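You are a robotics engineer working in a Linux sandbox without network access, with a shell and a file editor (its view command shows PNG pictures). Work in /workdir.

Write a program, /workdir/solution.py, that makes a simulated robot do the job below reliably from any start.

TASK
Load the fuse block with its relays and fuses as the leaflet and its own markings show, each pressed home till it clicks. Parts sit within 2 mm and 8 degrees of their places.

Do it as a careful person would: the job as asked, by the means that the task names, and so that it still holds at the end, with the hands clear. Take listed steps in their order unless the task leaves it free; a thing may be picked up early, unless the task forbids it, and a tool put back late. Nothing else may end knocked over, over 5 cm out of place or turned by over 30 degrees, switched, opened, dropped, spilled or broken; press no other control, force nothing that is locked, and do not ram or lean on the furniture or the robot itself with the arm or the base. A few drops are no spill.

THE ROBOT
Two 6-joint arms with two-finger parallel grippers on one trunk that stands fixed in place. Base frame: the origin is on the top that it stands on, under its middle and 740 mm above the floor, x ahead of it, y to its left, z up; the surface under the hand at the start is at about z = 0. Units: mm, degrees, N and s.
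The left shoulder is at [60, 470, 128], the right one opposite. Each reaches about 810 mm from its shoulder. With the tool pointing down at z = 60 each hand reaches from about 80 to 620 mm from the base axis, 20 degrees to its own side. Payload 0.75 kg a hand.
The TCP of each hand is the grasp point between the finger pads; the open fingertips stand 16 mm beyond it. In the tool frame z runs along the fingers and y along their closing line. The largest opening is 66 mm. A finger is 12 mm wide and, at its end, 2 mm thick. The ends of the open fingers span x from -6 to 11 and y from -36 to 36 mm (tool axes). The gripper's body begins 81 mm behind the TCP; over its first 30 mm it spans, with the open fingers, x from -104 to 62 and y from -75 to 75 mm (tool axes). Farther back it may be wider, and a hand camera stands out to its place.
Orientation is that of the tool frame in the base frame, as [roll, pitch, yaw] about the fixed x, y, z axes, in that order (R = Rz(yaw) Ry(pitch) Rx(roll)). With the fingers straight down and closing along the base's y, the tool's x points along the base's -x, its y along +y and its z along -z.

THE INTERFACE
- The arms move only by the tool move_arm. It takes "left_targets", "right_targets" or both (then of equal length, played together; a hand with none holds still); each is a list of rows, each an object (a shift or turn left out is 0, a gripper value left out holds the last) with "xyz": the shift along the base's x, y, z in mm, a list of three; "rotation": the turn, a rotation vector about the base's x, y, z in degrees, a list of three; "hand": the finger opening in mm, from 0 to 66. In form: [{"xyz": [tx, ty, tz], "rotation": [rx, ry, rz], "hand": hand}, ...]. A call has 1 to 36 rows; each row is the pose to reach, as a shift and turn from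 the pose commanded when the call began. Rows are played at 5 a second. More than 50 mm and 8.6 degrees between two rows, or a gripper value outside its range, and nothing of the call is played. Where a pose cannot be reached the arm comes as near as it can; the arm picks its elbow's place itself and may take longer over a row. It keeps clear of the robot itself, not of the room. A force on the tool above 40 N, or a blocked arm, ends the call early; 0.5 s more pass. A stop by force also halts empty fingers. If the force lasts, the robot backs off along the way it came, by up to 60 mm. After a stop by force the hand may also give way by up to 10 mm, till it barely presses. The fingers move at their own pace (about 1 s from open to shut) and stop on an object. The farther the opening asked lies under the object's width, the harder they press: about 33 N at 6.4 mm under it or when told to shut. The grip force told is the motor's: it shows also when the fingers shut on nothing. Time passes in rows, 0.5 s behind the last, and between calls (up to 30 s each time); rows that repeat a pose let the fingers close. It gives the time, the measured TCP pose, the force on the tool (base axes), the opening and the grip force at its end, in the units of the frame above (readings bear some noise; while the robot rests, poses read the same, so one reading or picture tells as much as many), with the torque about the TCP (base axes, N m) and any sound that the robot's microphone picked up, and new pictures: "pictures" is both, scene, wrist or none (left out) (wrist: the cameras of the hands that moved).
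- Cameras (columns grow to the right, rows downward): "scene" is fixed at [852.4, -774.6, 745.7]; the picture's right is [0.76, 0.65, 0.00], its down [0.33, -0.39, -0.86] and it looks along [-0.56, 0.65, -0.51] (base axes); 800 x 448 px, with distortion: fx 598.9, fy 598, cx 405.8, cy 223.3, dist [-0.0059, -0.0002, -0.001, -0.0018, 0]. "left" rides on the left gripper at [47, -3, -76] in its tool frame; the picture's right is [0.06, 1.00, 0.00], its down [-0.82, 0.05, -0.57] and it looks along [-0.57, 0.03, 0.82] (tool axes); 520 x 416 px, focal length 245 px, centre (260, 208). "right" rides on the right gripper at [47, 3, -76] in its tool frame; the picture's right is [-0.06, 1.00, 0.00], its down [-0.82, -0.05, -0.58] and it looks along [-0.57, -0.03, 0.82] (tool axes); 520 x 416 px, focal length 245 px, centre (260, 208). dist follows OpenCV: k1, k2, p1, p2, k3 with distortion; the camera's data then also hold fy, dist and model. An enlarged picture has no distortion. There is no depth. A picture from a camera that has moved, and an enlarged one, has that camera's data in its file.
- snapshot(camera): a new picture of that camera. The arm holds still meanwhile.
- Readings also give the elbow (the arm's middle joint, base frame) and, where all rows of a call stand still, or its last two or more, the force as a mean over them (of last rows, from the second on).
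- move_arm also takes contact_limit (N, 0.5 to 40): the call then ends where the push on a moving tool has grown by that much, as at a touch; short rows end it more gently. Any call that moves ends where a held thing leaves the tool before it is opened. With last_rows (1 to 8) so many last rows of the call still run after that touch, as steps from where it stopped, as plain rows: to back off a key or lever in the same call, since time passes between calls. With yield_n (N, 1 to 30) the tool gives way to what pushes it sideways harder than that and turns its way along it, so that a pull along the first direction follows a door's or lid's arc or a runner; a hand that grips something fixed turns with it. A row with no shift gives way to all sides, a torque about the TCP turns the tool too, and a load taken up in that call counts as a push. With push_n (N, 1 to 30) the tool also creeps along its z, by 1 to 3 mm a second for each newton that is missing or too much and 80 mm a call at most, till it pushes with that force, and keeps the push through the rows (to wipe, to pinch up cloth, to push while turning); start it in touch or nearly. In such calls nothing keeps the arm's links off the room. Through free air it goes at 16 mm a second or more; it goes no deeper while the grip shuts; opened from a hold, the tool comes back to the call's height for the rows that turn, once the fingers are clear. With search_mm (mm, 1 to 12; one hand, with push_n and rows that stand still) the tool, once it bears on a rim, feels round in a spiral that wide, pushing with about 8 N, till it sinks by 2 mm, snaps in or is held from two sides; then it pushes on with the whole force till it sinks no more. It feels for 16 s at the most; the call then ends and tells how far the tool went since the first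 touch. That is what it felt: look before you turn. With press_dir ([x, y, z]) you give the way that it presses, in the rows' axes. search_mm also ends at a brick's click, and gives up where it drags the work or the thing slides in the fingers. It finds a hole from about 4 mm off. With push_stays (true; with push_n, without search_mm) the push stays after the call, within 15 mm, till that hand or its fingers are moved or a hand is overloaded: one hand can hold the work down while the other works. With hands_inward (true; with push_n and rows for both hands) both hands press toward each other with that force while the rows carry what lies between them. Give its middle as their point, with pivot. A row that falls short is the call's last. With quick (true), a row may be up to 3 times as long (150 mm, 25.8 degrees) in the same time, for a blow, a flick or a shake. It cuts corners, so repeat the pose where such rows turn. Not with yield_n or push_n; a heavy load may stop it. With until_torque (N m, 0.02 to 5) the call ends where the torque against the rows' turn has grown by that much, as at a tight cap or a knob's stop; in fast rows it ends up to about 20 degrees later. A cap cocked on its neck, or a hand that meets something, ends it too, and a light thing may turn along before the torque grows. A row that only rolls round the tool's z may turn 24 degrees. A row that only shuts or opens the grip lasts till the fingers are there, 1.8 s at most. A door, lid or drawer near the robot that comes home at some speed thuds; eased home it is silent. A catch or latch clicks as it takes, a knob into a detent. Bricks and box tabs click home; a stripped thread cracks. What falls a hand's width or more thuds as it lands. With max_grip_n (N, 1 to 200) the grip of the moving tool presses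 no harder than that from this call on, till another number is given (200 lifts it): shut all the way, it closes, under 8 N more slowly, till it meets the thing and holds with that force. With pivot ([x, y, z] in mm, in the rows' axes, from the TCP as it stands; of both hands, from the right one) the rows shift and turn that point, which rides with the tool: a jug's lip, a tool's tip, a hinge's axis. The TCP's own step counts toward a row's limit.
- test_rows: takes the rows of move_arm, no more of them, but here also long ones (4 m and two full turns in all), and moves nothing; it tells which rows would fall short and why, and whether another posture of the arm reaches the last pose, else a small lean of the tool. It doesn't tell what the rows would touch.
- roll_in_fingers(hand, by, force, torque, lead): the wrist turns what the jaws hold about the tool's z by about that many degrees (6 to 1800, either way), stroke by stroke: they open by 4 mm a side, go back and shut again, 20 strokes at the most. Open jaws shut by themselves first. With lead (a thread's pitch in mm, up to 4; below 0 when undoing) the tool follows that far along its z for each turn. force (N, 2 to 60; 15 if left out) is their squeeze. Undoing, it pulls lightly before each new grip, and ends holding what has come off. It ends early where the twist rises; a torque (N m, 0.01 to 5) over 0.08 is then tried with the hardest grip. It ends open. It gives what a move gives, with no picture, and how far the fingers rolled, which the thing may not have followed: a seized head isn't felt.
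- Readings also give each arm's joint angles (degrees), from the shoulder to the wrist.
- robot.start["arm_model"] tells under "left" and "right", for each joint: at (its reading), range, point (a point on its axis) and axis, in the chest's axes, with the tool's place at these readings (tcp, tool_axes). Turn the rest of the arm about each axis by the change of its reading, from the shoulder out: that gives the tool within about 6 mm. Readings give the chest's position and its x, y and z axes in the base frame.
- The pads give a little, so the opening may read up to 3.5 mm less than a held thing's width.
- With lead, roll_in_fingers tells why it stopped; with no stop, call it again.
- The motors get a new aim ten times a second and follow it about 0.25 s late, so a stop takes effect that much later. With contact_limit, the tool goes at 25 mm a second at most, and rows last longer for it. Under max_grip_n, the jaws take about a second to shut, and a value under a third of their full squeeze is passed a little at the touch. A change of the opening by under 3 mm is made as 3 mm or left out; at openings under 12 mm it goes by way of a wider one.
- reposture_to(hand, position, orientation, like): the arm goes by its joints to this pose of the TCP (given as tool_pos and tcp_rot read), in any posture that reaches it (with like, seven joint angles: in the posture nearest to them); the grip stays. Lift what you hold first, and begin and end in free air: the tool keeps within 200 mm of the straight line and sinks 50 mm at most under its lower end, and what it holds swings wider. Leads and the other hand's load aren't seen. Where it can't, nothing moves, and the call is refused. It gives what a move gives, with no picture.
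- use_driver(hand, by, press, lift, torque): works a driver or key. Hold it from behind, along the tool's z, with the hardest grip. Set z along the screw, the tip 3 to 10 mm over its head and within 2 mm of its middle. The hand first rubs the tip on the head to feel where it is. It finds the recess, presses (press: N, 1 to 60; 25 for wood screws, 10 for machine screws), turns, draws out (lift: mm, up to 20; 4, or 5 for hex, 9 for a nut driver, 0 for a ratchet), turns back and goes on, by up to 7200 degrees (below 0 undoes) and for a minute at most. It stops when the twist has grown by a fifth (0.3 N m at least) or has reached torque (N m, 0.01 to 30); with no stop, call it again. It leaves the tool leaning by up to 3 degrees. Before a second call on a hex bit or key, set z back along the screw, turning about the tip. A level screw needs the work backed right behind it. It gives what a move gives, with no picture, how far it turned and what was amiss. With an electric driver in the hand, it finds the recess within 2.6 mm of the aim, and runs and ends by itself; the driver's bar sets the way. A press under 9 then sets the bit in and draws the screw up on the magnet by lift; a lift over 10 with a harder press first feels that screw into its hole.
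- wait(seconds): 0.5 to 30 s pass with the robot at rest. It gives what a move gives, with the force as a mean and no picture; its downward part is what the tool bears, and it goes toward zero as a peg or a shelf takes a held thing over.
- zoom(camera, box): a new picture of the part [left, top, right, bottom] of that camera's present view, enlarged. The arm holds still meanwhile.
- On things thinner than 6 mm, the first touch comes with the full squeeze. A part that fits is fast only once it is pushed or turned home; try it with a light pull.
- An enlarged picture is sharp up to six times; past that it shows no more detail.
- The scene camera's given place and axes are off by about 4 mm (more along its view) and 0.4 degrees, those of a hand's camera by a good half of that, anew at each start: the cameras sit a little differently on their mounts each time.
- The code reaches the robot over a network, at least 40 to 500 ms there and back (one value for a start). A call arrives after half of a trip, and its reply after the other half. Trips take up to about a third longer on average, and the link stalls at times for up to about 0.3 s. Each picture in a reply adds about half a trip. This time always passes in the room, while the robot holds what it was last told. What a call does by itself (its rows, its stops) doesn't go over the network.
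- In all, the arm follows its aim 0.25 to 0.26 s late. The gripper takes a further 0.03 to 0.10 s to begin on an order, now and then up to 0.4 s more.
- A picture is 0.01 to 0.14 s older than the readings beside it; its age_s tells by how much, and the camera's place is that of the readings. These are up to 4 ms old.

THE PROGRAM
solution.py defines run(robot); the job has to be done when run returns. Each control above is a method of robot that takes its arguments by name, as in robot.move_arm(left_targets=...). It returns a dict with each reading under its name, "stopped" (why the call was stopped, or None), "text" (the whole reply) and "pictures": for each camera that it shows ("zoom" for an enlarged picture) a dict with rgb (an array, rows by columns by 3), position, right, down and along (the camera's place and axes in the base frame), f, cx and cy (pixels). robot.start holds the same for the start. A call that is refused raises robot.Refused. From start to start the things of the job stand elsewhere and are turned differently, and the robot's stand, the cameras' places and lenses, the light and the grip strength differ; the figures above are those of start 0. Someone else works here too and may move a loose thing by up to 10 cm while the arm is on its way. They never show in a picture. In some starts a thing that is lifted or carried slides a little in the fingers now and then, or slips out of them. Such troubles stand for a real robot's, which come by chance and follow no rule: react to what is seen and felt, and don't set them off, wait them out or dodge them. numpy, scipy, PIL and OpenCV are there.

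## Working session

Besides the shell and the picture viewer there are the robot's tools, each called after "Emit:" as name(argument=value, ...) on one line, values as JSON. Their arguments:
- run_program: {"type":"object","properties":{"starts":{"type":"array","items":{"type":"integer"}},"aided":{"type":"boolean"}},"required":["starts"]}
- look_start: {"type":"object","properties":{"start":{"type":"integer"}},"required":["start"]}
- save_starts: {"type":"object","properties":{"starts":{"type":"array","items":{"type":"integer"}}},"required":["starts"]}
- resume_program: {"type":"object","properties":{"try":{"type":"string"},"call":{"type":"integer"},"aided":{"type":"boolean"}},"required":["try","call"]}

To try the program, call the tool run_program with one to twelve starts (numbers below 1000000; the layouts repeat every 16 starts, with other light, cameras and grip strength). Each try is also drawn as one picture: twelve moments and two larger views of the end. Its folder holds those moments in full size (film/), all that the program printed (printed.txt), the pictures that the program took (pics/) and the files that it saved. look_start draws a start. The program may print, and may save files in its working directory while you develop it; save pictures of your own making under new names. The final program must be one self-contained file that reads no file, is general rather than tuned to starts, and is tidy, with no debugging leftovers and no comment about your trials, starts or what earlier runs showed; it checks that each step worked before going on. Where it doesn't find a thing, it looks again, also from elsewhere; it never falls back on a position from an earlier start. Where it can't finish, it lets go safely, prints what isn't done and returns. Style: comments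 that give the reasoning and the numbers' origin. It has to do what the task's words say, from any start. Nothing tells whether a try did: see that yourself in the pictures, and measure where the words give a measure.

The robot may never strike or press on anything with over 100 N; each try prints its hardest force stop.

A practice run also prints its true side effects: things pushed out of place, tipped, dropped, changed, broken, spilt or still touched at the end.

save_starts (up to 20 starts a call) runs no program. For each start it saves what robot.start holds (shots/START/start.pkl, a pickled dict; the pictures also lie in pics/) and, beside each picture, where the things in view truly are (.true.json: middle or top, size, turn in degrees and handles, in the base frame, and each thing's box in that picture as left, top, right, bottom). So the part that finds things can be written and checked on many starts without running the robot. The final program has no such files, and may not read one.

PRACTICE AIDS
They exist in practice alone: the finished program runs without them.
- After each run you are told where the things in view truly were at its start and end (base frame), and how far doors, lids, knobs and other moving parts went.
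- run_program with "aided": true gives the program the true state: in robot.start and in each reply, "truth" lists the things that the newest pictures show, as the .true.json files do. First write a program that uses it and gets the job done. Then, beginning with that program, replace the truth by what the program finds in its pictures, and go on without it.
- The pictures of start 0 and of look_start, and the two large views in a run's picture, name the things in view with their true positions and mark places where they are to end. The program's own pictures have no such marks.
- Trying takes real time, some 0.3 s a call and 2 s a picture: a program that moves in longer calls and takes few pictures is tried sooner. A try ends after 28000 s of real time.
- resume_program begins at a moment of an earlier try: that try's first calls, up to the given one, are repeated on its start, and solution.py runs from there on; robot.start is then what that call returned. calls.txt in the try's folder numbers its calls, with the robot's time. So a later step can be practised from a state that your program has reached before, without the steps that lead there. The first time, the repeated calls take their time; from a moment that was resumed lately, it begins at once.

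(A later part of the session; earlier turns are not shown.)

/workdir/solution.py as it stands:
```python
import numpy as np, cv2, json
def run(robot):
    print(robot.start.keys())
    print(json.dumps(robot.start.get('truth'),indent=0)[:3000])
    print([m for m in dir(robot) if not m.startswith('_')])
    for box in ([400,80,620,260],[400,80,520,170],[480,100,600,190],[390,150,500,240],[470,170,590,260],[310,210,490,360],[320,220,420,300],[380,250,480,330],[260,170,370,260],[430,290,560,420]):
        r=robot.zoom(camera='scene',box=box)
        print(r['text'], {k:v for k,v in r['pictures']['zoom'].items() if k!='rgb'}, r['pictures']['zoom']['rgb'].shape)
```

Emit:
run_program(starts=[14], aided=true)

```text
start 14: the program ran to its end; ended at 5 s after 10 calls; force stops 0; side effects: none; picture: runs/003_start14/film.png
truly, at the start (base frame, mm): black cube relay middle [225.0, 202.0, 22.0], turned -96.0 degrees; grey cube relay middle [274.0, 197.0, 22.0], turned -96.0 degrees; blue cube relay middle [219.0, 148.0, 22.0], turned -96.0 degrees; brown cube relay middle [269.0, 143.0, 22.0], turned -96.0 degrees; white micro relay middle [169.0, 154.0, 22.0], turned -96.0 degrees; green micro relay middle [125.0, 212.0, 22.0], turned -96.0 degrees; black micro relay middle [175.0, 207.0, 22.0], turned -96.0 degrees; red maxi fuse middle [188.0, -297.0, 20.0], turned -96.0 degrees; orange maxi fuse middle [228.0, -301.0, 20.0], turned -96.0 degrees; yellow maxi fuse middle [183.0, -350.0, 20.0], turned -96.0 degrees; blue maxi fuse middle [222.0, -355.0, 20.0], turned -96.0 degrees; pink cartridge fuse middle [109.0, -288.0, 24.0], turned -96.0 degrees; green cartridge fuse middle [148.0, -293.0, 24.0], turned -96.0 degrees; blue cartridge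 fuse middle [69.0, -284.0, 24.0], turned -96.0 degrees; red cartridge fuse middle [143.0, -346.0, 24.0], turned -96.0 degrees; yellow cartridge fuse middle [63.0, -338.0, 24.0], turned -96.0 degrees
truly, at the end (base frame, mm): black cube relay middle [225.0, 202.0, 22.0], turned -96.0 degrees; grey cube relay middle [274.0, 197.0, 22.0], turned -96.0 degrees; blue cube relay middle [219.0, 148.0, 22.0], turned -96.0 degrees; brown cube relay middle [269.0, 143.0, 22.0], turned -96.0 degrees; white micro relay middle [169.0, 154.0, 22.0], turned -96.0 degrees; green micro relay middle [125.0, 212.0, 22.0], turned -96.0 degrees; black micro relay middle [175.0, 207.0, 22.0], turned -96.0 degrees; red maxi fuse middle [188.0, -297.0, 20.0], turned -96.0 degrees; orange maxi fuse middle [228.0, -301.0, 20.0], turned -96.0 degrees; yellow maxi fuse middle [183.0, -350.0, 20.0], turned -96.0 degrees; blue maxi fuse middle [222.0, -355.0, 20.0], turned -96.0 degrees; pink cartridge fuse middle [109.0, -288.0, 24.0], turned -96.0 degrees; green cartridge fuse middle [148.0, -293.0, 24.0], turned -96.0 degrees; blue cartridge fuse middle [69.0, -284.0, 24.0], turned -96.0 degrees; red cartridge fuse middle [143.0, -346.0, 24.0], turned -96.0 degrees; yellow cartridge fuse middle [63.0, -338.0, 24.0], turned -96.0 degrees
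247, -0.4494, -0.6385]), 'along': array([ 0.5183,  0.3729, -0.7696]), 'f': 2439.8, 'cx': 130.2, 'cy': 712.9, 'age_s': 0.089} (448, 800, 3)
4.96 times; it has an f, cx and cy of its own {'position': array([-281.4, -414.6,  884.9]), 'right': array([ 0.584 , -0.8118,  0.    ]), 'down': array([-0.6247, -0.4494, -0.6385]), 'along': array([ 0.5183,  0.3729, -0.7696]), 'f': 2437.5, 'cx': -267.6, 'cy': 613.3, 'age_s': 0.094} (448, 800, 3)
4.97 times; it has an f, cx and cy of its own {'position': array([-281.4, -414.6,  884.9]), 'right': array([ 0.584 , -0.8118,  0.    ]), 'down': array([-0.6247, -0.4494, -0.6385]), 'along': array([ 0.5183,  0.3729, -0.7696]), 'f': 2442.0, 'cx': 204.7, 'cy': 364.6, 'age_s': 0.106} (448, 800, 3)
4.96 times; it has an f, cx and cy of its own {'position': array([-281.4, -414.6,  884.9]), 'right': array([ 0.584 , -0.8118,  0.    ]), 'down': array([-0.6247, -0.4494, -0.6385]), 'along': array([ 0.5183,  0.3729, -0.7696]), 'f': 2437.5, 'cx': -217.8, 'cy': 264.6, 'age_s': 0.091} (448, 800, 3)
2.98 times; it has an f, cx and cy of its own {'position': array([-281.4, -414.6,  884.9]), 'right': array([ 0.584 , -0.8118,  0.    ]), 'down': array([-0.6247, -0.4494, -0.6385]), 'along': array([ 0.5183,  0.3729, -0.7696]), 'f': 1462.2, 'cx': 416.7, 'cy': 39.6, 'age_s': 0.109} (448, 800, 3)
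5.59 times; it has an f, cx and cy of its own {'position': array([-281.4, -414.6,  884.9]), 'right': array([ 0.584 , -0.8118,  0.    ]), 'down': array([-0.6247, -0.4494, -0.6385]), 'along': array([ 0.5183,  0.3729, -0.7696]), 'f': 2748.5, 'cx': 599.9, 'cy': 18.2, 'age_s': 0.121} (448, 800, 3)
5.58 times; it has an f, cx and cy of its own {'position': array([-281.4, -414.6,  884.9]), 'right': array([ 0.584 , -0.8118,  0.    ]), 'down': array([-0.6247, -0.4494, -0.6385]), 'along': array([ 0.5183,  0.3729, -0.7696]), 'f': 2740.1, 'cx': 264.5, 'cy': -149.1, 'age_s': 0.096} (448, 800, 3)
4.97 times; it has an f, cx and cy of its own {'position': array([-281.4, -414.6,  884.9]), 'right': array([ 0.584 , -0.8118,  0.    ]), 'down': array([-0.6247, -0.4494, -0.6385]), 'along': array([ 0.5183,  0.3729, -0.7696]), 'f': 2442.0, 'cx': 850.8, 'cy': 265.1, 'age_s': 0.111} (448, 800, 3)
3.42 times; it has an f, cx and cy of its own {'position': array([-281.4, -414.6,  884.9]), 'right': array([ 0.584 , -0.8118,  0.    ]), 'down': array([-0.6247, -0.4494, -0.6385]), 'along': array([ 0.5183,  0.3729, -0.7696]), 'f': 1681.4, 'cx': 93.4, 'cy': -228.8, 'age_s': 0.089} (448, 800, 3)
```

```bash
cd /workdir; ls runs/003_start14 runs/003_start14/*/; head -c 1200 runs/003_start14/printed.txt; grep -n "Refused" runs/003_start14/printed.txt; cat runs/003_start14/calls.txt
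```

```text
runs/003_start14:
calls.txt
film
film.png
pics
printed.txt
solution.py

runs/003_start14/film/:
00_0s.png
01_0s.png
02_0s.png
03_0s.png
04_0s.png
05_0s.png
06_5s.png
07_5s.png
08_5s.png
09_5s.png
10_5s.png
11_5s.png

runs/003_start14/pics/:
000_left.json
000_left.png
000_right.json
000_right.png
000_scene.json
000_scene.png
001_zoom.json
001_zoom.png
002_zoom.json
002_zoom.png
003_zoom.json
003_zoom.png
004_zoom.json
004_zoom.png
005_zoom.json
005_zoom.png
006_zoom.json
006_zoom.png
007_zoom.json
007_zoom.png
008_zoom.json
008_zoom.png
009_zoom.json
009_zoom.png
010_zoom.json
010_zoom.png
dict_keys(['stopped', 'text', 't', 'left_tool_pos', 'left_tcp_rot', 'left_ft_force', 'left_moment', 'left_finger_gap', 'left_grasp_force', 'left_joint angles', 'left_elbow', 'right_tool_pos', 'right_tcp_rot', 'right_ft_force', 'right_moment', 'right_finger_gap', 'right_grasp_force', 'right_joint angles', 'right_elbow', 'chest position', 'chest axes', 'truth', 'pictures', 'arm_model'])
[
{
"name": "black cube relay",
"centre": [
225.0,
202.0,
22.0
],
"size": [
28.0,
28.0,
37.0
],
"yaw": -96.0,
"tilt": 0,
"foot_top_z": [
3.0,
40.0
]
},
{
"name": "grey cube relay",
"centre": [
274.0,
197.0,
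22.0
],
"size": [
28.0,
28.0,
37.0
],
"yaw": -96.0,
"tilt": 0,
"foot_top_z": [
3.0,
40.0
]
},
{
"name": "blue cube relay",
"centre": [
219.0,
148.0,
22.0
],
"size": [
28.0,
28.0,
37.0
],
"yaw": -96.0,
"tilt": 0,
"foot_top_z": [
3.0,
40.0
]
},
{
"name": "brown cube relay",
"centre": [
269.0,
143.0,
22.0
],
"size": [
28.0,
28.0,
37.0
],
"yaw": -96.0,
"tilt": 0,
"foot_top_z": [
3.0,
40.0
]
},
{
"name": "white micro relay",
"centre": [
169.0,
154.0,
22.0
],
"size": [
23.0,
16.0,
37.0
],
"yaw": -96.0,
"tilt": 0,
"foot_top_z": [
3.0,
40.0
]
},
{
"name": "green micro relay",
"centre": [
125.0,
212.0,
22.0308:['Refused', 'start']
1 0.2 s zoom
2 0.6 s zoom
3 1.1 s zoom
4 1.5 s zoom
5 1.9 s zoom
6 2.4 s zoom
7 2.9 s zoom
8 3.3 s zoom
9 3.8 s zoom
10 4.3 s zoom
```

View /workdir/runs/003_start14/film.png

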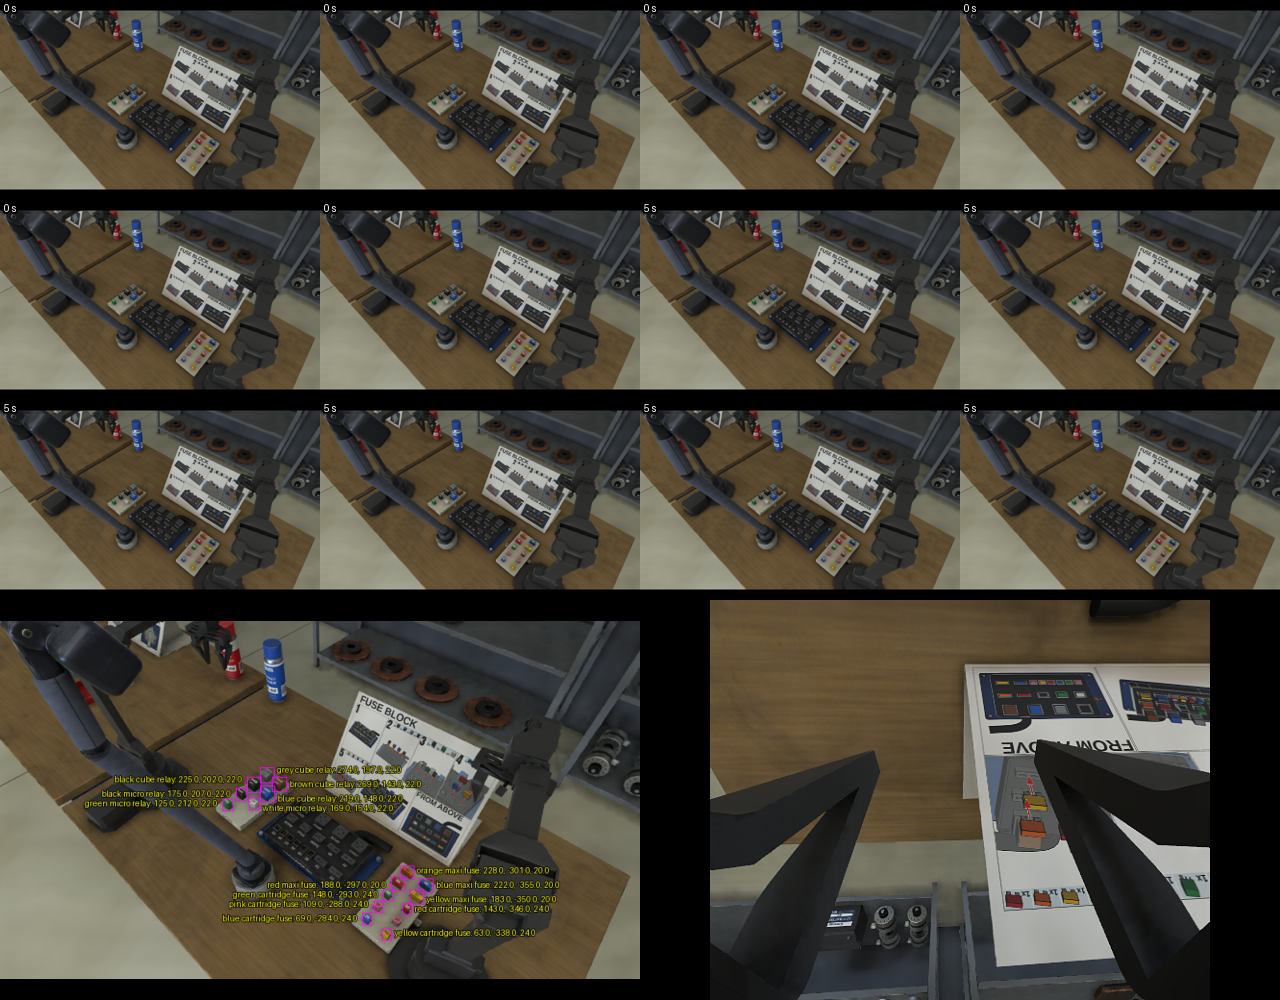

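```bash
cd /workdir; cat > tmp/tile.py <<'E'
import sys,cv2,numpy as np
out=sys.argv[1]; nc=int(sys.argv[2]); sc=float(sys.argv[3]); fs=sys.argv[4:]
ims=[cv2.imread(f) for f in fs]
ims=[cv2.resize(i,None,fx=sc,fy=sc,interpolation=cv2.INTER_AREA if sc<1 else cv2.INTER_CUBIC) for i in ims]
h=max(i.shape[0] for i in ims); w=max(i.shape[1] for i in ims)
nr=(len(ims)+nc-1)//nc
M=np.zeros((nr*h,nc*w,3),np.uint8)
for k,i in enumerate(ims):
    y,x=k//nc*h,k%nc*w
    M[y:y+i.shape[0],x:x+i.shape[1]]=i
    cv2.putText(M,fs[k].split('/')[-1][:-4],(x+3,y+14),0,0.45,(0,255,255),1)
cv2.imwrite(out,M)
E
P=runs/003_start14/pics; python3 tmp/tile.py tmp/a.png 2 1 $P/002_zoom.png $P/003_zoom.png $P/004_zoom.png $P/005_zoom.png;  python3 tmp/tile.py tmp/b.png 2 1 $P/007_zoom.png $P/008_zoom.png $P/009_zoom.png $P/010_zoom.png
```

```text
(no output)
```

View /workdir/tmp/a.png

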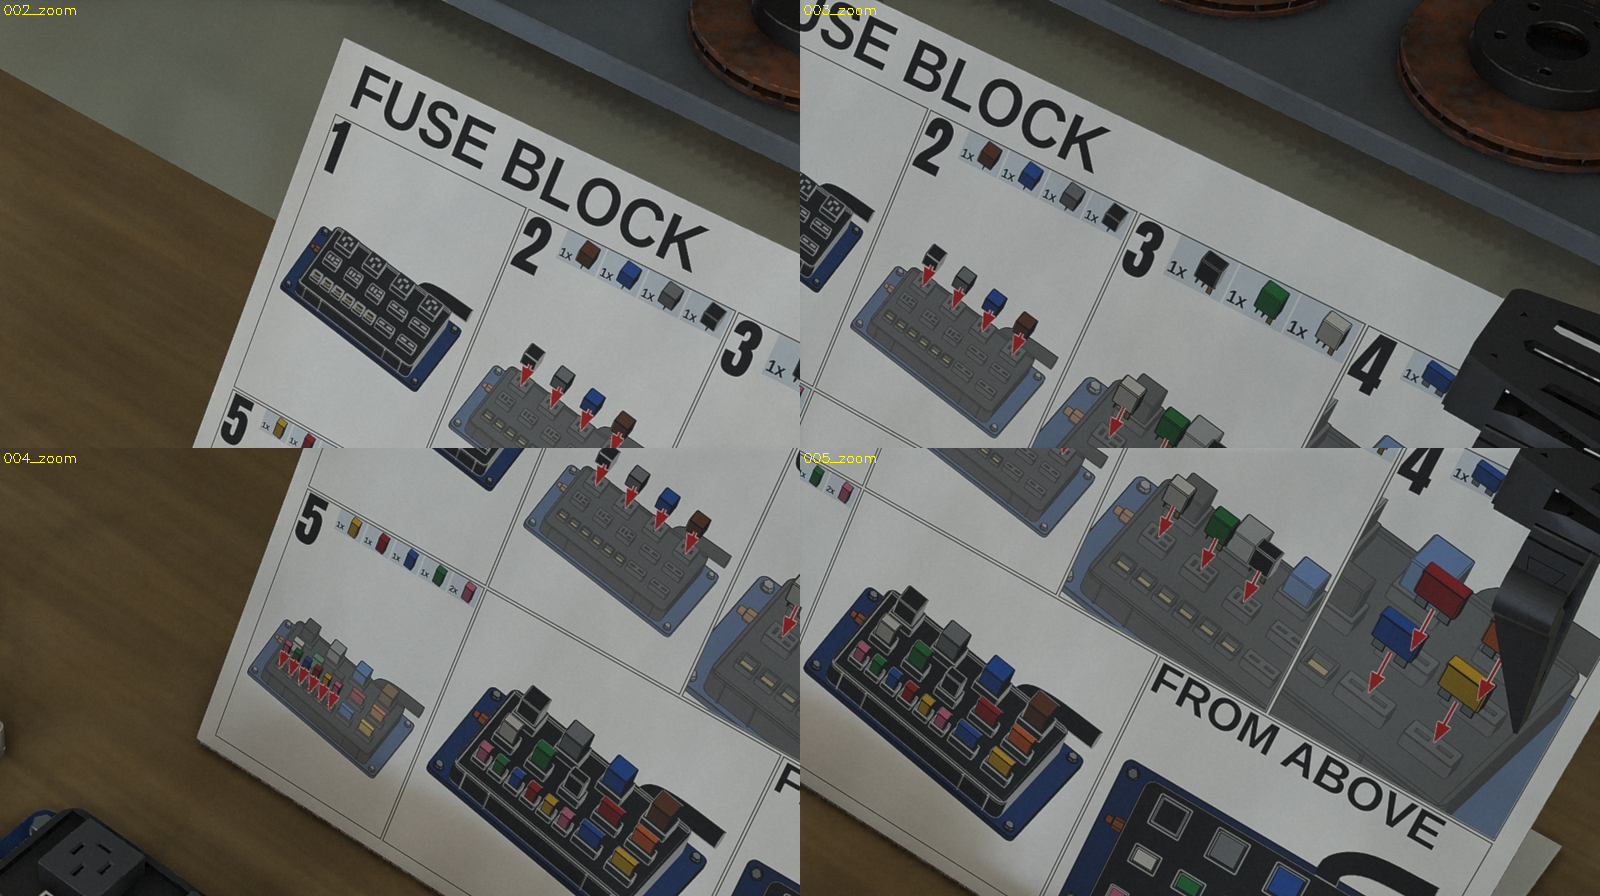

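View /workdir/tmp/b.png

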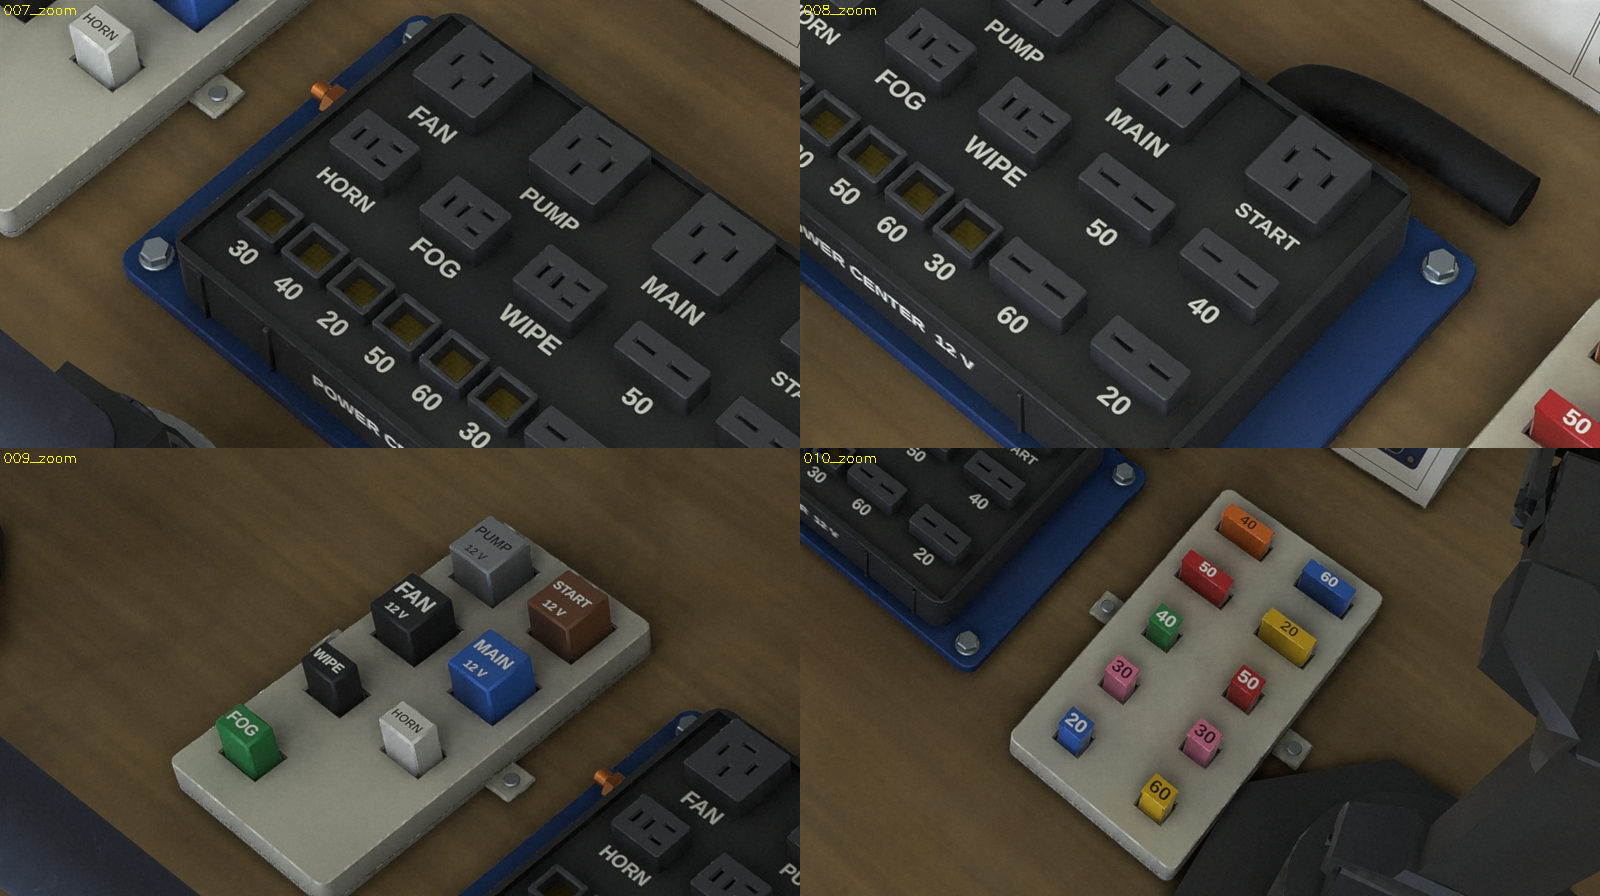

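```bash
cd /workdir; mkdir -p dev; cat > dev/base0.py <<'E'
import numpy as np, cv2, json, pickle, time, os
from scipy.spatial.transform import Rotation as Rot
np.set_printoptions(precision=2,suppress=True,linewidth=200)
LOG=[]
def save():
    pickle.dump(LOG,open('log.pkl','wb'))
def down(yaw,tilt=0):
    return Rot.from_euler('z',yaw,degrees=True)*Rot.from_euler('xyz',[180,0,180],degrees=True)*Rot.from_euler('y',tilt,degrees=True)
class Arm:
    def __init__(s,robot,side):
        s.r=robot; s.side=side; s.last=robot.start
        s.cp=s.pos(); s.cR=s.rot()
    def pos(s): return np.array(s.last[s.side+'_tool_pos'])
    def rot(s): return Rot.from_euler('xyz',s.last[s.side+'_tcp_rot'],degrees=True)
    def rows(s,p,R,hand=None,step=40,hold=0):
        d=np.array(p,float)-s.cp; rv=(R*s.cR.inv()).as_rotvec(degrees=True)
        n=int(max(1,np.ceil(np.linalg.norm(d)/step),np.ceil(np.linalg.norm(rv)/8)))
        rows=[{'xyz':(d*k/n).tolist(),'rotation':(rv*k/n).tolist()} for k in list(range(1,n+1))+[n]*hold]
        if hand is not None:
            for r in rows: r['hand']=hand
        return rows
    def go(s,p,R=None,hand=None,step=40,hold=0,tag='',**kw):
        R=s.cR if R is None else R
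        r=s.r.move_arm(**{s.side+'_targets':s.rows(p,R,hand,step,hold)},**kw)
        s.cp=np.array(p,float); s.cR=R; s.last=r
        LOG.append(dict(kind='move',tag=tag,side=s.side,cp=s.cp,cR=R.as_matrix(),r=r))
        print(tag,s.side,'t',r['t'],'cmd',s.cp,'err',s.pos()-s.cp,(s.rot()*R.inv()).as_rotvec(degrees=True),'F',r[s.side+'_ft_force'],'gap',r[s.side+'_finger_gap'],r[s.side+'_grasp_force'],r['stopped'],[l for l in r['text'].split('\n') if not l.startswith(('left_','right_','chest','t:'))])
        return r
    def snap(s,tag=''):
        r=s.r.snapshot(camera=s.side); LOG.append(dict(kind='snap',tag=tag,side=s.side,last={k:v for k,v in s.last.items() if k!='pictures'},r=r)); return r
    def zoom(s,box,tag=''):
        r=s.r.zoom(camera=s.side,box=box); LOG.append(dict(kind='zoom',tag=tag,side=s.side,last={k:v for k,v in s.last.items() if k!='pictures'},r=r)); return r
def frame(robot):
    T={t['name']:t for t in robot.start['truth']}
    t=T['black cube relay']; a=np.radians(t['yaw'])
    u=np.array([np.cos(a),np.sin(a),0]); v=np.array([-u[1],u[0],0])
    o=np.array([*t['centre'][:2],0.])
    return o,u,v,t['yaw']
E
cat dev/base0.py - > solution.py <<'E'
def run(robot):
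    o,u,v,yaw=frame(robot)
    c=o+270*u-20*v
    print(c, os.getcwd(), os.listdir('.'))
    L,R=Arm(robot,'left'),Arm(robot,'right')
    L.go([L.cp[0],L.cp[1],280]); R.go([R.cp[0],R.cp[1],280])
    L.go([300,350,280],down(0))
    y0=(yaw+90+90)%180-90
    R.go(c+[0,0,280],down(y0),hold=1); R.snap()
    R.go(c+[0,0,200],down(y0,-30),hold=1); R.snap()
    R.go(c+[0,0,200],down(y0,30),hold=1); R.snap()
    R.go(c+[-30,0,120],down(y0),hold=1); R.snap()
    print(R.zoom([130,100,390,308])['text'])
    R.go(c+[-30,0,90],down(y0),hold=1); R.snap()
    R.go(c+[0,0,120],down(y0+90),hold=1); R.snap()
    R.go(c+[0,0,90],down(y0+90),hold=1,hand=20); R.snap()
    R.go(c+[0,0,90],down(y0+90),hold=4,hand=0); R.snap()
    robot.snapshot(camera='scene')
    print(robot.snapshot(camera='right').keys())
    save()
E
```

```text
(no output)
```

Emit:
run_program(starts=[14], aided=true)

```text
start 14: the program ran to its end; ended at 27 s after 22 calls; force stops 0; side effects: none; picture: runs/004_start14/film.png
truly, at the start (base frame, mm): black cube relay middle [225.0, 202.0, 22.0], turned -96.0 degrees; grey cube relay middle [274.0, 197.0, 22.0], turned -96.0 degrees; blue cube relay middle [219.0, 148.0, 22.0], turned -96.0 degrees; brown cube relay middle [269.0, 143.0, 22.0], turned -96.0 degrees; white micro relay middle [169.0, 154.0, 22.0], turned -96.0 degrees; green micro relay middle [125.0, 212.0, 22.0], turned -96.0 degrees; black micro relay middle [175.0, 207.0, 22.0], turned -96.0 degrees; red maxi fuse middle [188.0, -297.0, 20.0], turned -96.0 degrees; orange maxi fuse middle [228.0, -301.0, 20.0], turned -96.0 degrees; yellow maxi fuse middle [183.0, -350.0, 20.0], turned -96.0 degrees; blue maxi fuse middle [222.0, -355.0, 20.0], turned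 -96.0 degrees; pink cartridge fuse middle [109.0, -288.0, 24.0], turned -96.0 degrees; green cartridge fuse middle [148.0, -293.0, 24.0], turned -96.0 degrees; blue cartridge fuse middle [69.0, -284.0, 24.0], turned -96.0 degrees; red cartridge fuse middle [143.0, -346.0, 24.0], turned -96.0 degrees; yellow cartridge fuse middle [63.0, -338.0, 24.0], turned -96.0 degrees
truly, at the end (base frame, mm): black cube relay middle [225.0, 202.0, 22.0], turned -96.0 degrees; grey cube relay middle [274.0, 197.0, 22.0], turned -96.0 degrees; blue cube relay middle [219.0, 148.0, 22.0], turned -96.0 degrees; brown cube relay middle [269.0, 143.0, 22.0], turned -96.0 degrees; white micro relay middle [169.0, 154.0, 22.0], turned -96.0 degrees; green micro relay middle [125.0, 212.0, 22.0], turned -96.0 degrees; black micro relay middle [175.0, 207.0, 22.0], turned -96.0 degrees; red maxi fuse middle [188.0, -297.0, 20.0], turned -96.0 degrees; orange maxi fuse middle [228.0, -301.0, 20.0], turned -96.0 degrees; yellow maxi fuse middle [183.0, -350.0, 20.0], turned -96.0 degrees; blue maxi fuse middle [222.0, -355.0, 20.0], turned -96.0 degrees; pink cartridge fuse middle [109.0, -288.0, 24.0], turned -96.0 degrees; green cartridge fuse middle [148.0, -293.0, 24.0], turned -96.0 degrees; blue cartridge fuse middle [69.0, -284.0, 24.0], turned -96.0 degrees; red cartridge fuse middle [143.0, -346.0, 24.0], turned -96.0 degrees; yellow cartridge fuse middle [63.0, -338.0, 24.0], turned -96.0 degrees
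[176.89 -64.43   0.  ] /workdir/runs/004_start14 ['.link', 'solution.py', 'printed.txt', 'pics']
 left t 1.4 cmd [395.6 470.8 280. ] err [-2.3  0.3 -0.2] [ 0.1 -0.1 -0. ] F [-3.9, -0.2, -2.1] gap 66.0 0.1 None ["left joints allow a turn about the tool's z of: [170.0, -170.0]"]
 right t 2.5 cmd [ 343.6 -405.6  280. ] err [-1.6 -0.4 -1.2] [ 0.1 -0.3 -0. ] F [-3.3, -1.3, -2.3] gap 66.0 0.0 None ["right joints allow a turn about the tool's z of: [160.0, -180.0]"]
 left t 4.1 cmd [300. 350. 280.] err [ 4.6 -0.1 -0.5] [0.5 0.4 0.2] F [2.7, -2.0, 2.3] gap 66.0 0.0 None ["left joints allow a turn about the tool's z of: [200.0, -140.0]"]
 right t 7.2 cmd [176.89 -64.43 280.  ] err [-0.29 -1.67 -2.  ] [-0.86 -0.51  0.1 ] F [-0.1, -3.7, -1.7] gap 66.0 0.2 None ["right joints allow a turn about the tool's z of: [90.0, -250.0]"]
 right t 9.4 cmd [176.89 -64.43 200.  ] err [-0.69  1.33 -7.6 ] [-1.6  -0.35 -0.01] F [0.2, 4.2, 1.3] gap 66.0 0.0 None ["right joints allow a turn about the tool's z of: [70.0, -270.0]"]
 right t 12.4 cmd [176.89 -64.43 200.  ] err [-0.59 -1.27 -1.5 ] [-0.71 -0.93 -0.06] F [-3.0, -3.8, -1.6] gap 66.0 0.0 None ["right joints allow a turn about the tool's z of: [100.0, -240.0]"]
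 right t 14.7 cmd [146.89 -64.43 120.  ] err [  0.71  -0.67 -10.7 ] [-2.14 -0.27 -0.21] F [1.2, 4.2, 0.4] gap 66.0 0.0 None ["right joints allow a turn about the tool's z of: [90.0, -260.0]"]
2.00 times; it has an f, cx and cy of its own
 right t 16.8 cmd [146.89 -64.43  90.  ] err [ 0.81 -0.27  2.3 ] [-0.38 -0.76 -0.1 ] F [-0.1, 1.0, 1.7] gap 66.0 0.2 None ["right joints allow a turn about the tool's z of: [90.0, -260.0]"]
 right t 20.8 cmd [176.89 -64.43 120.  ] err [-2.49 -3.57 -9.2 ] [-0.94  0.6  -0.  ] F [-0.8, -1.8, -2.3] gap 66.0 0.0 None ["right joints allow a turn about the tool's z of: [180.0, -160.0]"]
 right t 22.5 cmd [176.89 -64.43  90.  ] err [-1.59 -0.87  3.5 ] [0.62 0.14 0.  ] F [0.6, 0.6, 1.8] gap 20.4 0.2 None ["right joints allow a turn about the tool's z of: [180.0, -160.0]"]
 right t 25.1 cmd [176.89 -64.43  90.  ] err [-1.39 -1.07  1.4 ] [0.32 0.17 0.  ] F [0.1, 1.5, 1.9] gap 0.0 23.1 None ["right joints allow a turn about the tool's z of: [180.0, -160.0]"]
dict_keys(['stopped', 'text', 'taken', 'truth', 'pictures'])
```

```bash
cd /workdir; P=runs/004_start14/pics; ls $P | tr '\n' ' '; python3 tmp/tile.py tmp/a.png 3 1 $P/00[1-9]_right.png $P/00[1-9]_zoom.png; tail -3 runs/004_start14/calls.txt
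```

```text
000_left.json 000_left.png 000_right.json 000_right.png 000_scene.json 000_scene.png 006_right.json 006_right.png 008_right.json 008_right.png 011_right.json 011_right.png 013_right.json 013_right.png 014_zoom.json 014_zoom.png 016_right.json 016_right.png 019_right.json 019_right.png 021_right.json 021_right.png 023_right.json 023_right.png 024_scene.json 024_scene.png 025_right.json 025_right.png 20 25.4 s snapshot
21 25.9 s snapshot
22 26.4 s snapshot[ WARN:0@0.027] global loadsave.cpp:275 findDecoder imread_('runs/004_start14/pics/00[1-9]_zoom.png'): can't open/read file: check file path/integrity
Traceback (most recent call last):
  File "/workdir/tmp/tile.py", line 4, in <module>
    ims=[cv2.resize(i,None,fx=sc,fy=sc,interpolation=cv2.INTER_AREA if sc<1 else cv2.INTER_CUBIC) for i in ims]
         ~~~~~~~~~~^^^^^^^^^^^^^^^^^^^^^^^^^^^^^^^^^^^^^^^^^^^^^^^^^^^^^^^^^^^^^^^^^^^^^^^^^^^^^^
cv2.error: OpenCV(4.12.0) /io/opencv/modules/imgproc/src/resize.cpp:4208: error: (-215:Assertion failed) !ssize.empty() in function 'resize'
```

View /workdir/tmp/a.png

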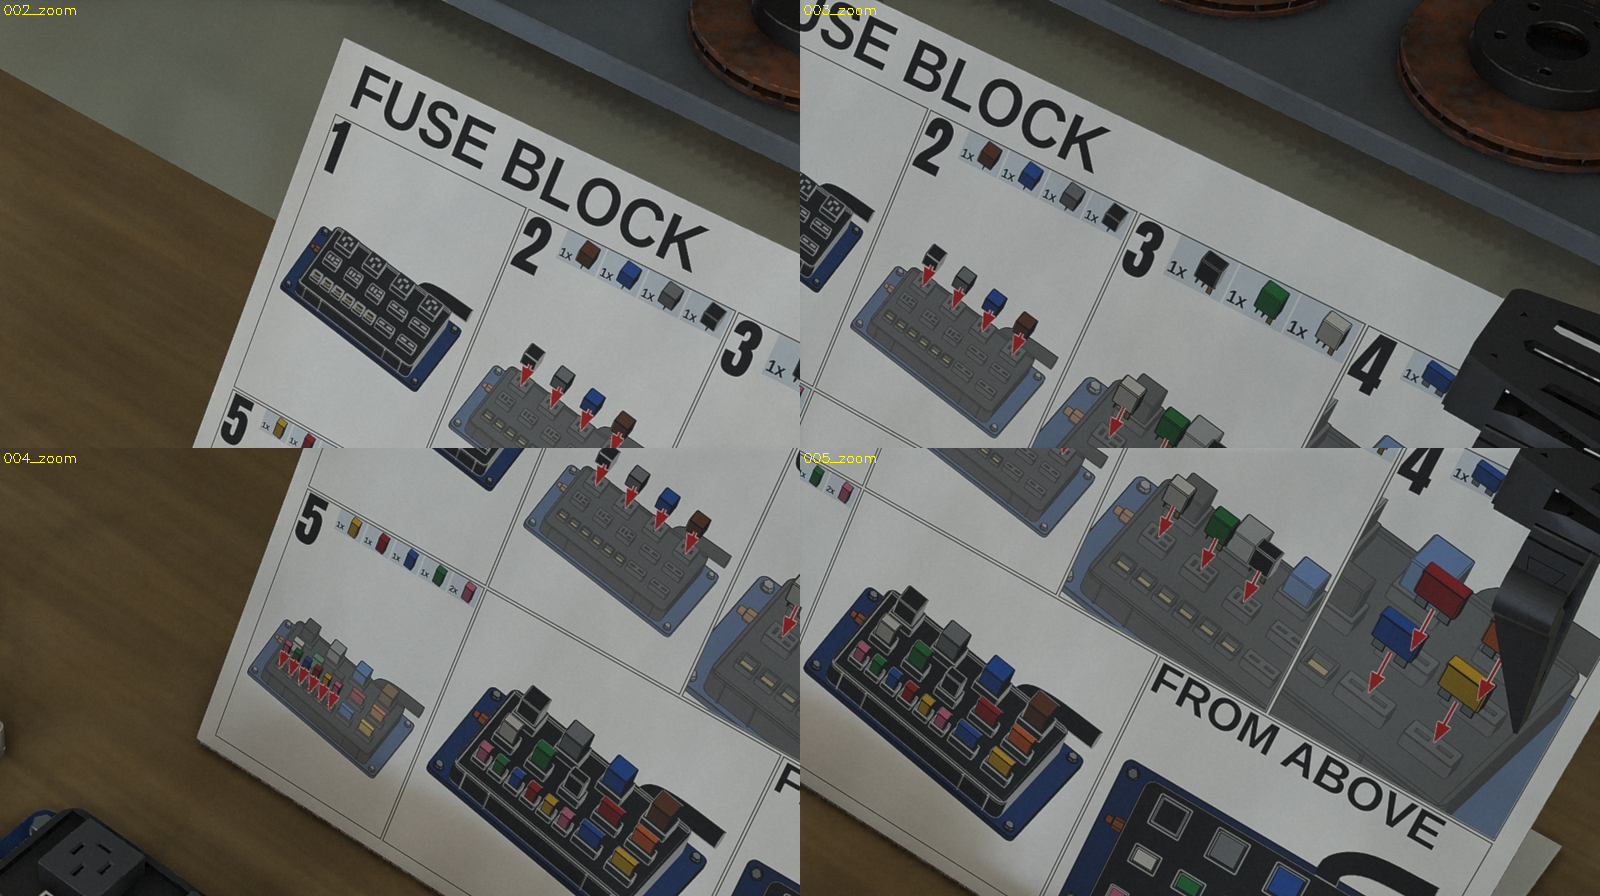

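```bash
cd /workdir; P=runs/004_start14/pics; python3 tmp/tile.py tmp/a.png 3 1 $P/006_right.png $P/008_right.png $P/011_right.png $P/013_right.png $P/014_zoom.png $P/016_right.png $P/019_right.png $P/021_right.png $P/023_right.png
```

```text
(no output)
```

View /workdir/tmp/a.png

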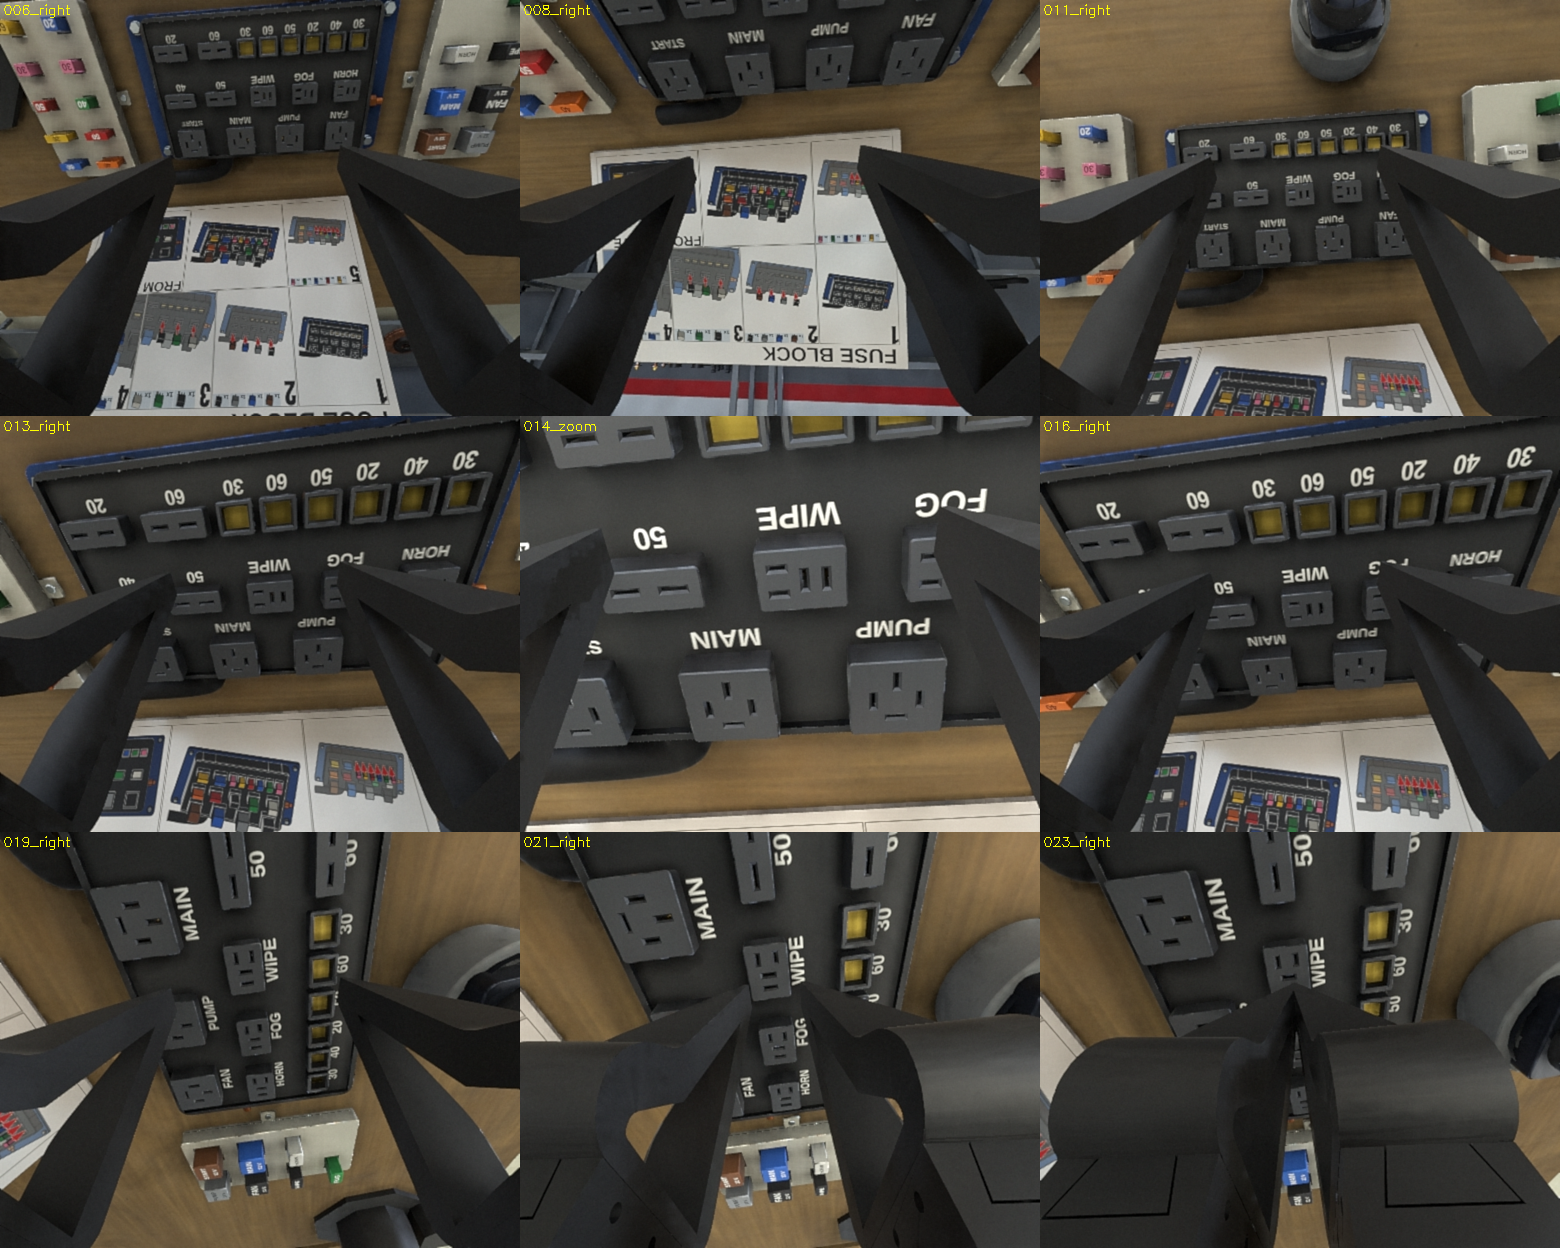

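```bash
cd /workdir; cat dev/base0.py - > solution.py <<'E'
def proj(p,P):
    d=np.array(P)-p['position']; z=d@p['along']
    return np.array([p['cx']+p['f']*(d@p['right'])/z,p['cy']+p['f']*(d@p['down'])/z]),z
def run(robot):
    o,u,v,yaw=frame(robot)
    c=o+270*u-20*v
    L,R=Arm(robot,'left'),Arm(robot,'right')
    L.go([L.cp[0],L.cp[1],300]); R.go([R.cp[0],R.cp[1],300])
    L.go([380,520,300],down(0)); R.go([380,-520,300],down(0))
    sc=robot.snapshot(camera='scene'); LOG.append(dict(kind='scene',r=sc,truth=robot.start['truth']))
    sc=sc['pictures']['scene']
    for P,w in ((c,420),(c-60*u,130),(c+60*u,130),(o+27*u-20*v,130),(o+527*u-60*v,130)):
        q,z=proj(sc,P+[0,0,35]); h=max(w*sc['f']/z,66)
        b=[q[0]-h,q[1]-h*.56,q[0]+h,q[1]+h*.56]
        b=[int(np.clip(x,0,m)) for x,m in zip(b,(800,448,800,448))]
        LOG.append(dict(kind='szoom',r=robot.zoom(camera='scene',box=b)))
    y0=(yaw+90+90)%180-90
    R.go(c+[0,0,260],down(y0),hold=1); R.snap()
    for du in (-70,0,70):
        R.go(c+du*u+[0,0,170],down(y0,20),hold=1); R.snap(); R.zoom([130,0,390,208])
    R.go(c+[0,0,140],down(y0+90),hold=1); R.snap(); R.zoom([130,0,390,208])
    R.go(c+[0,80,140],down(y0+90),hold=1); R.snap(); R.zoom([130,0,390,208])
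    save()
E
```

```text
(no output)
```

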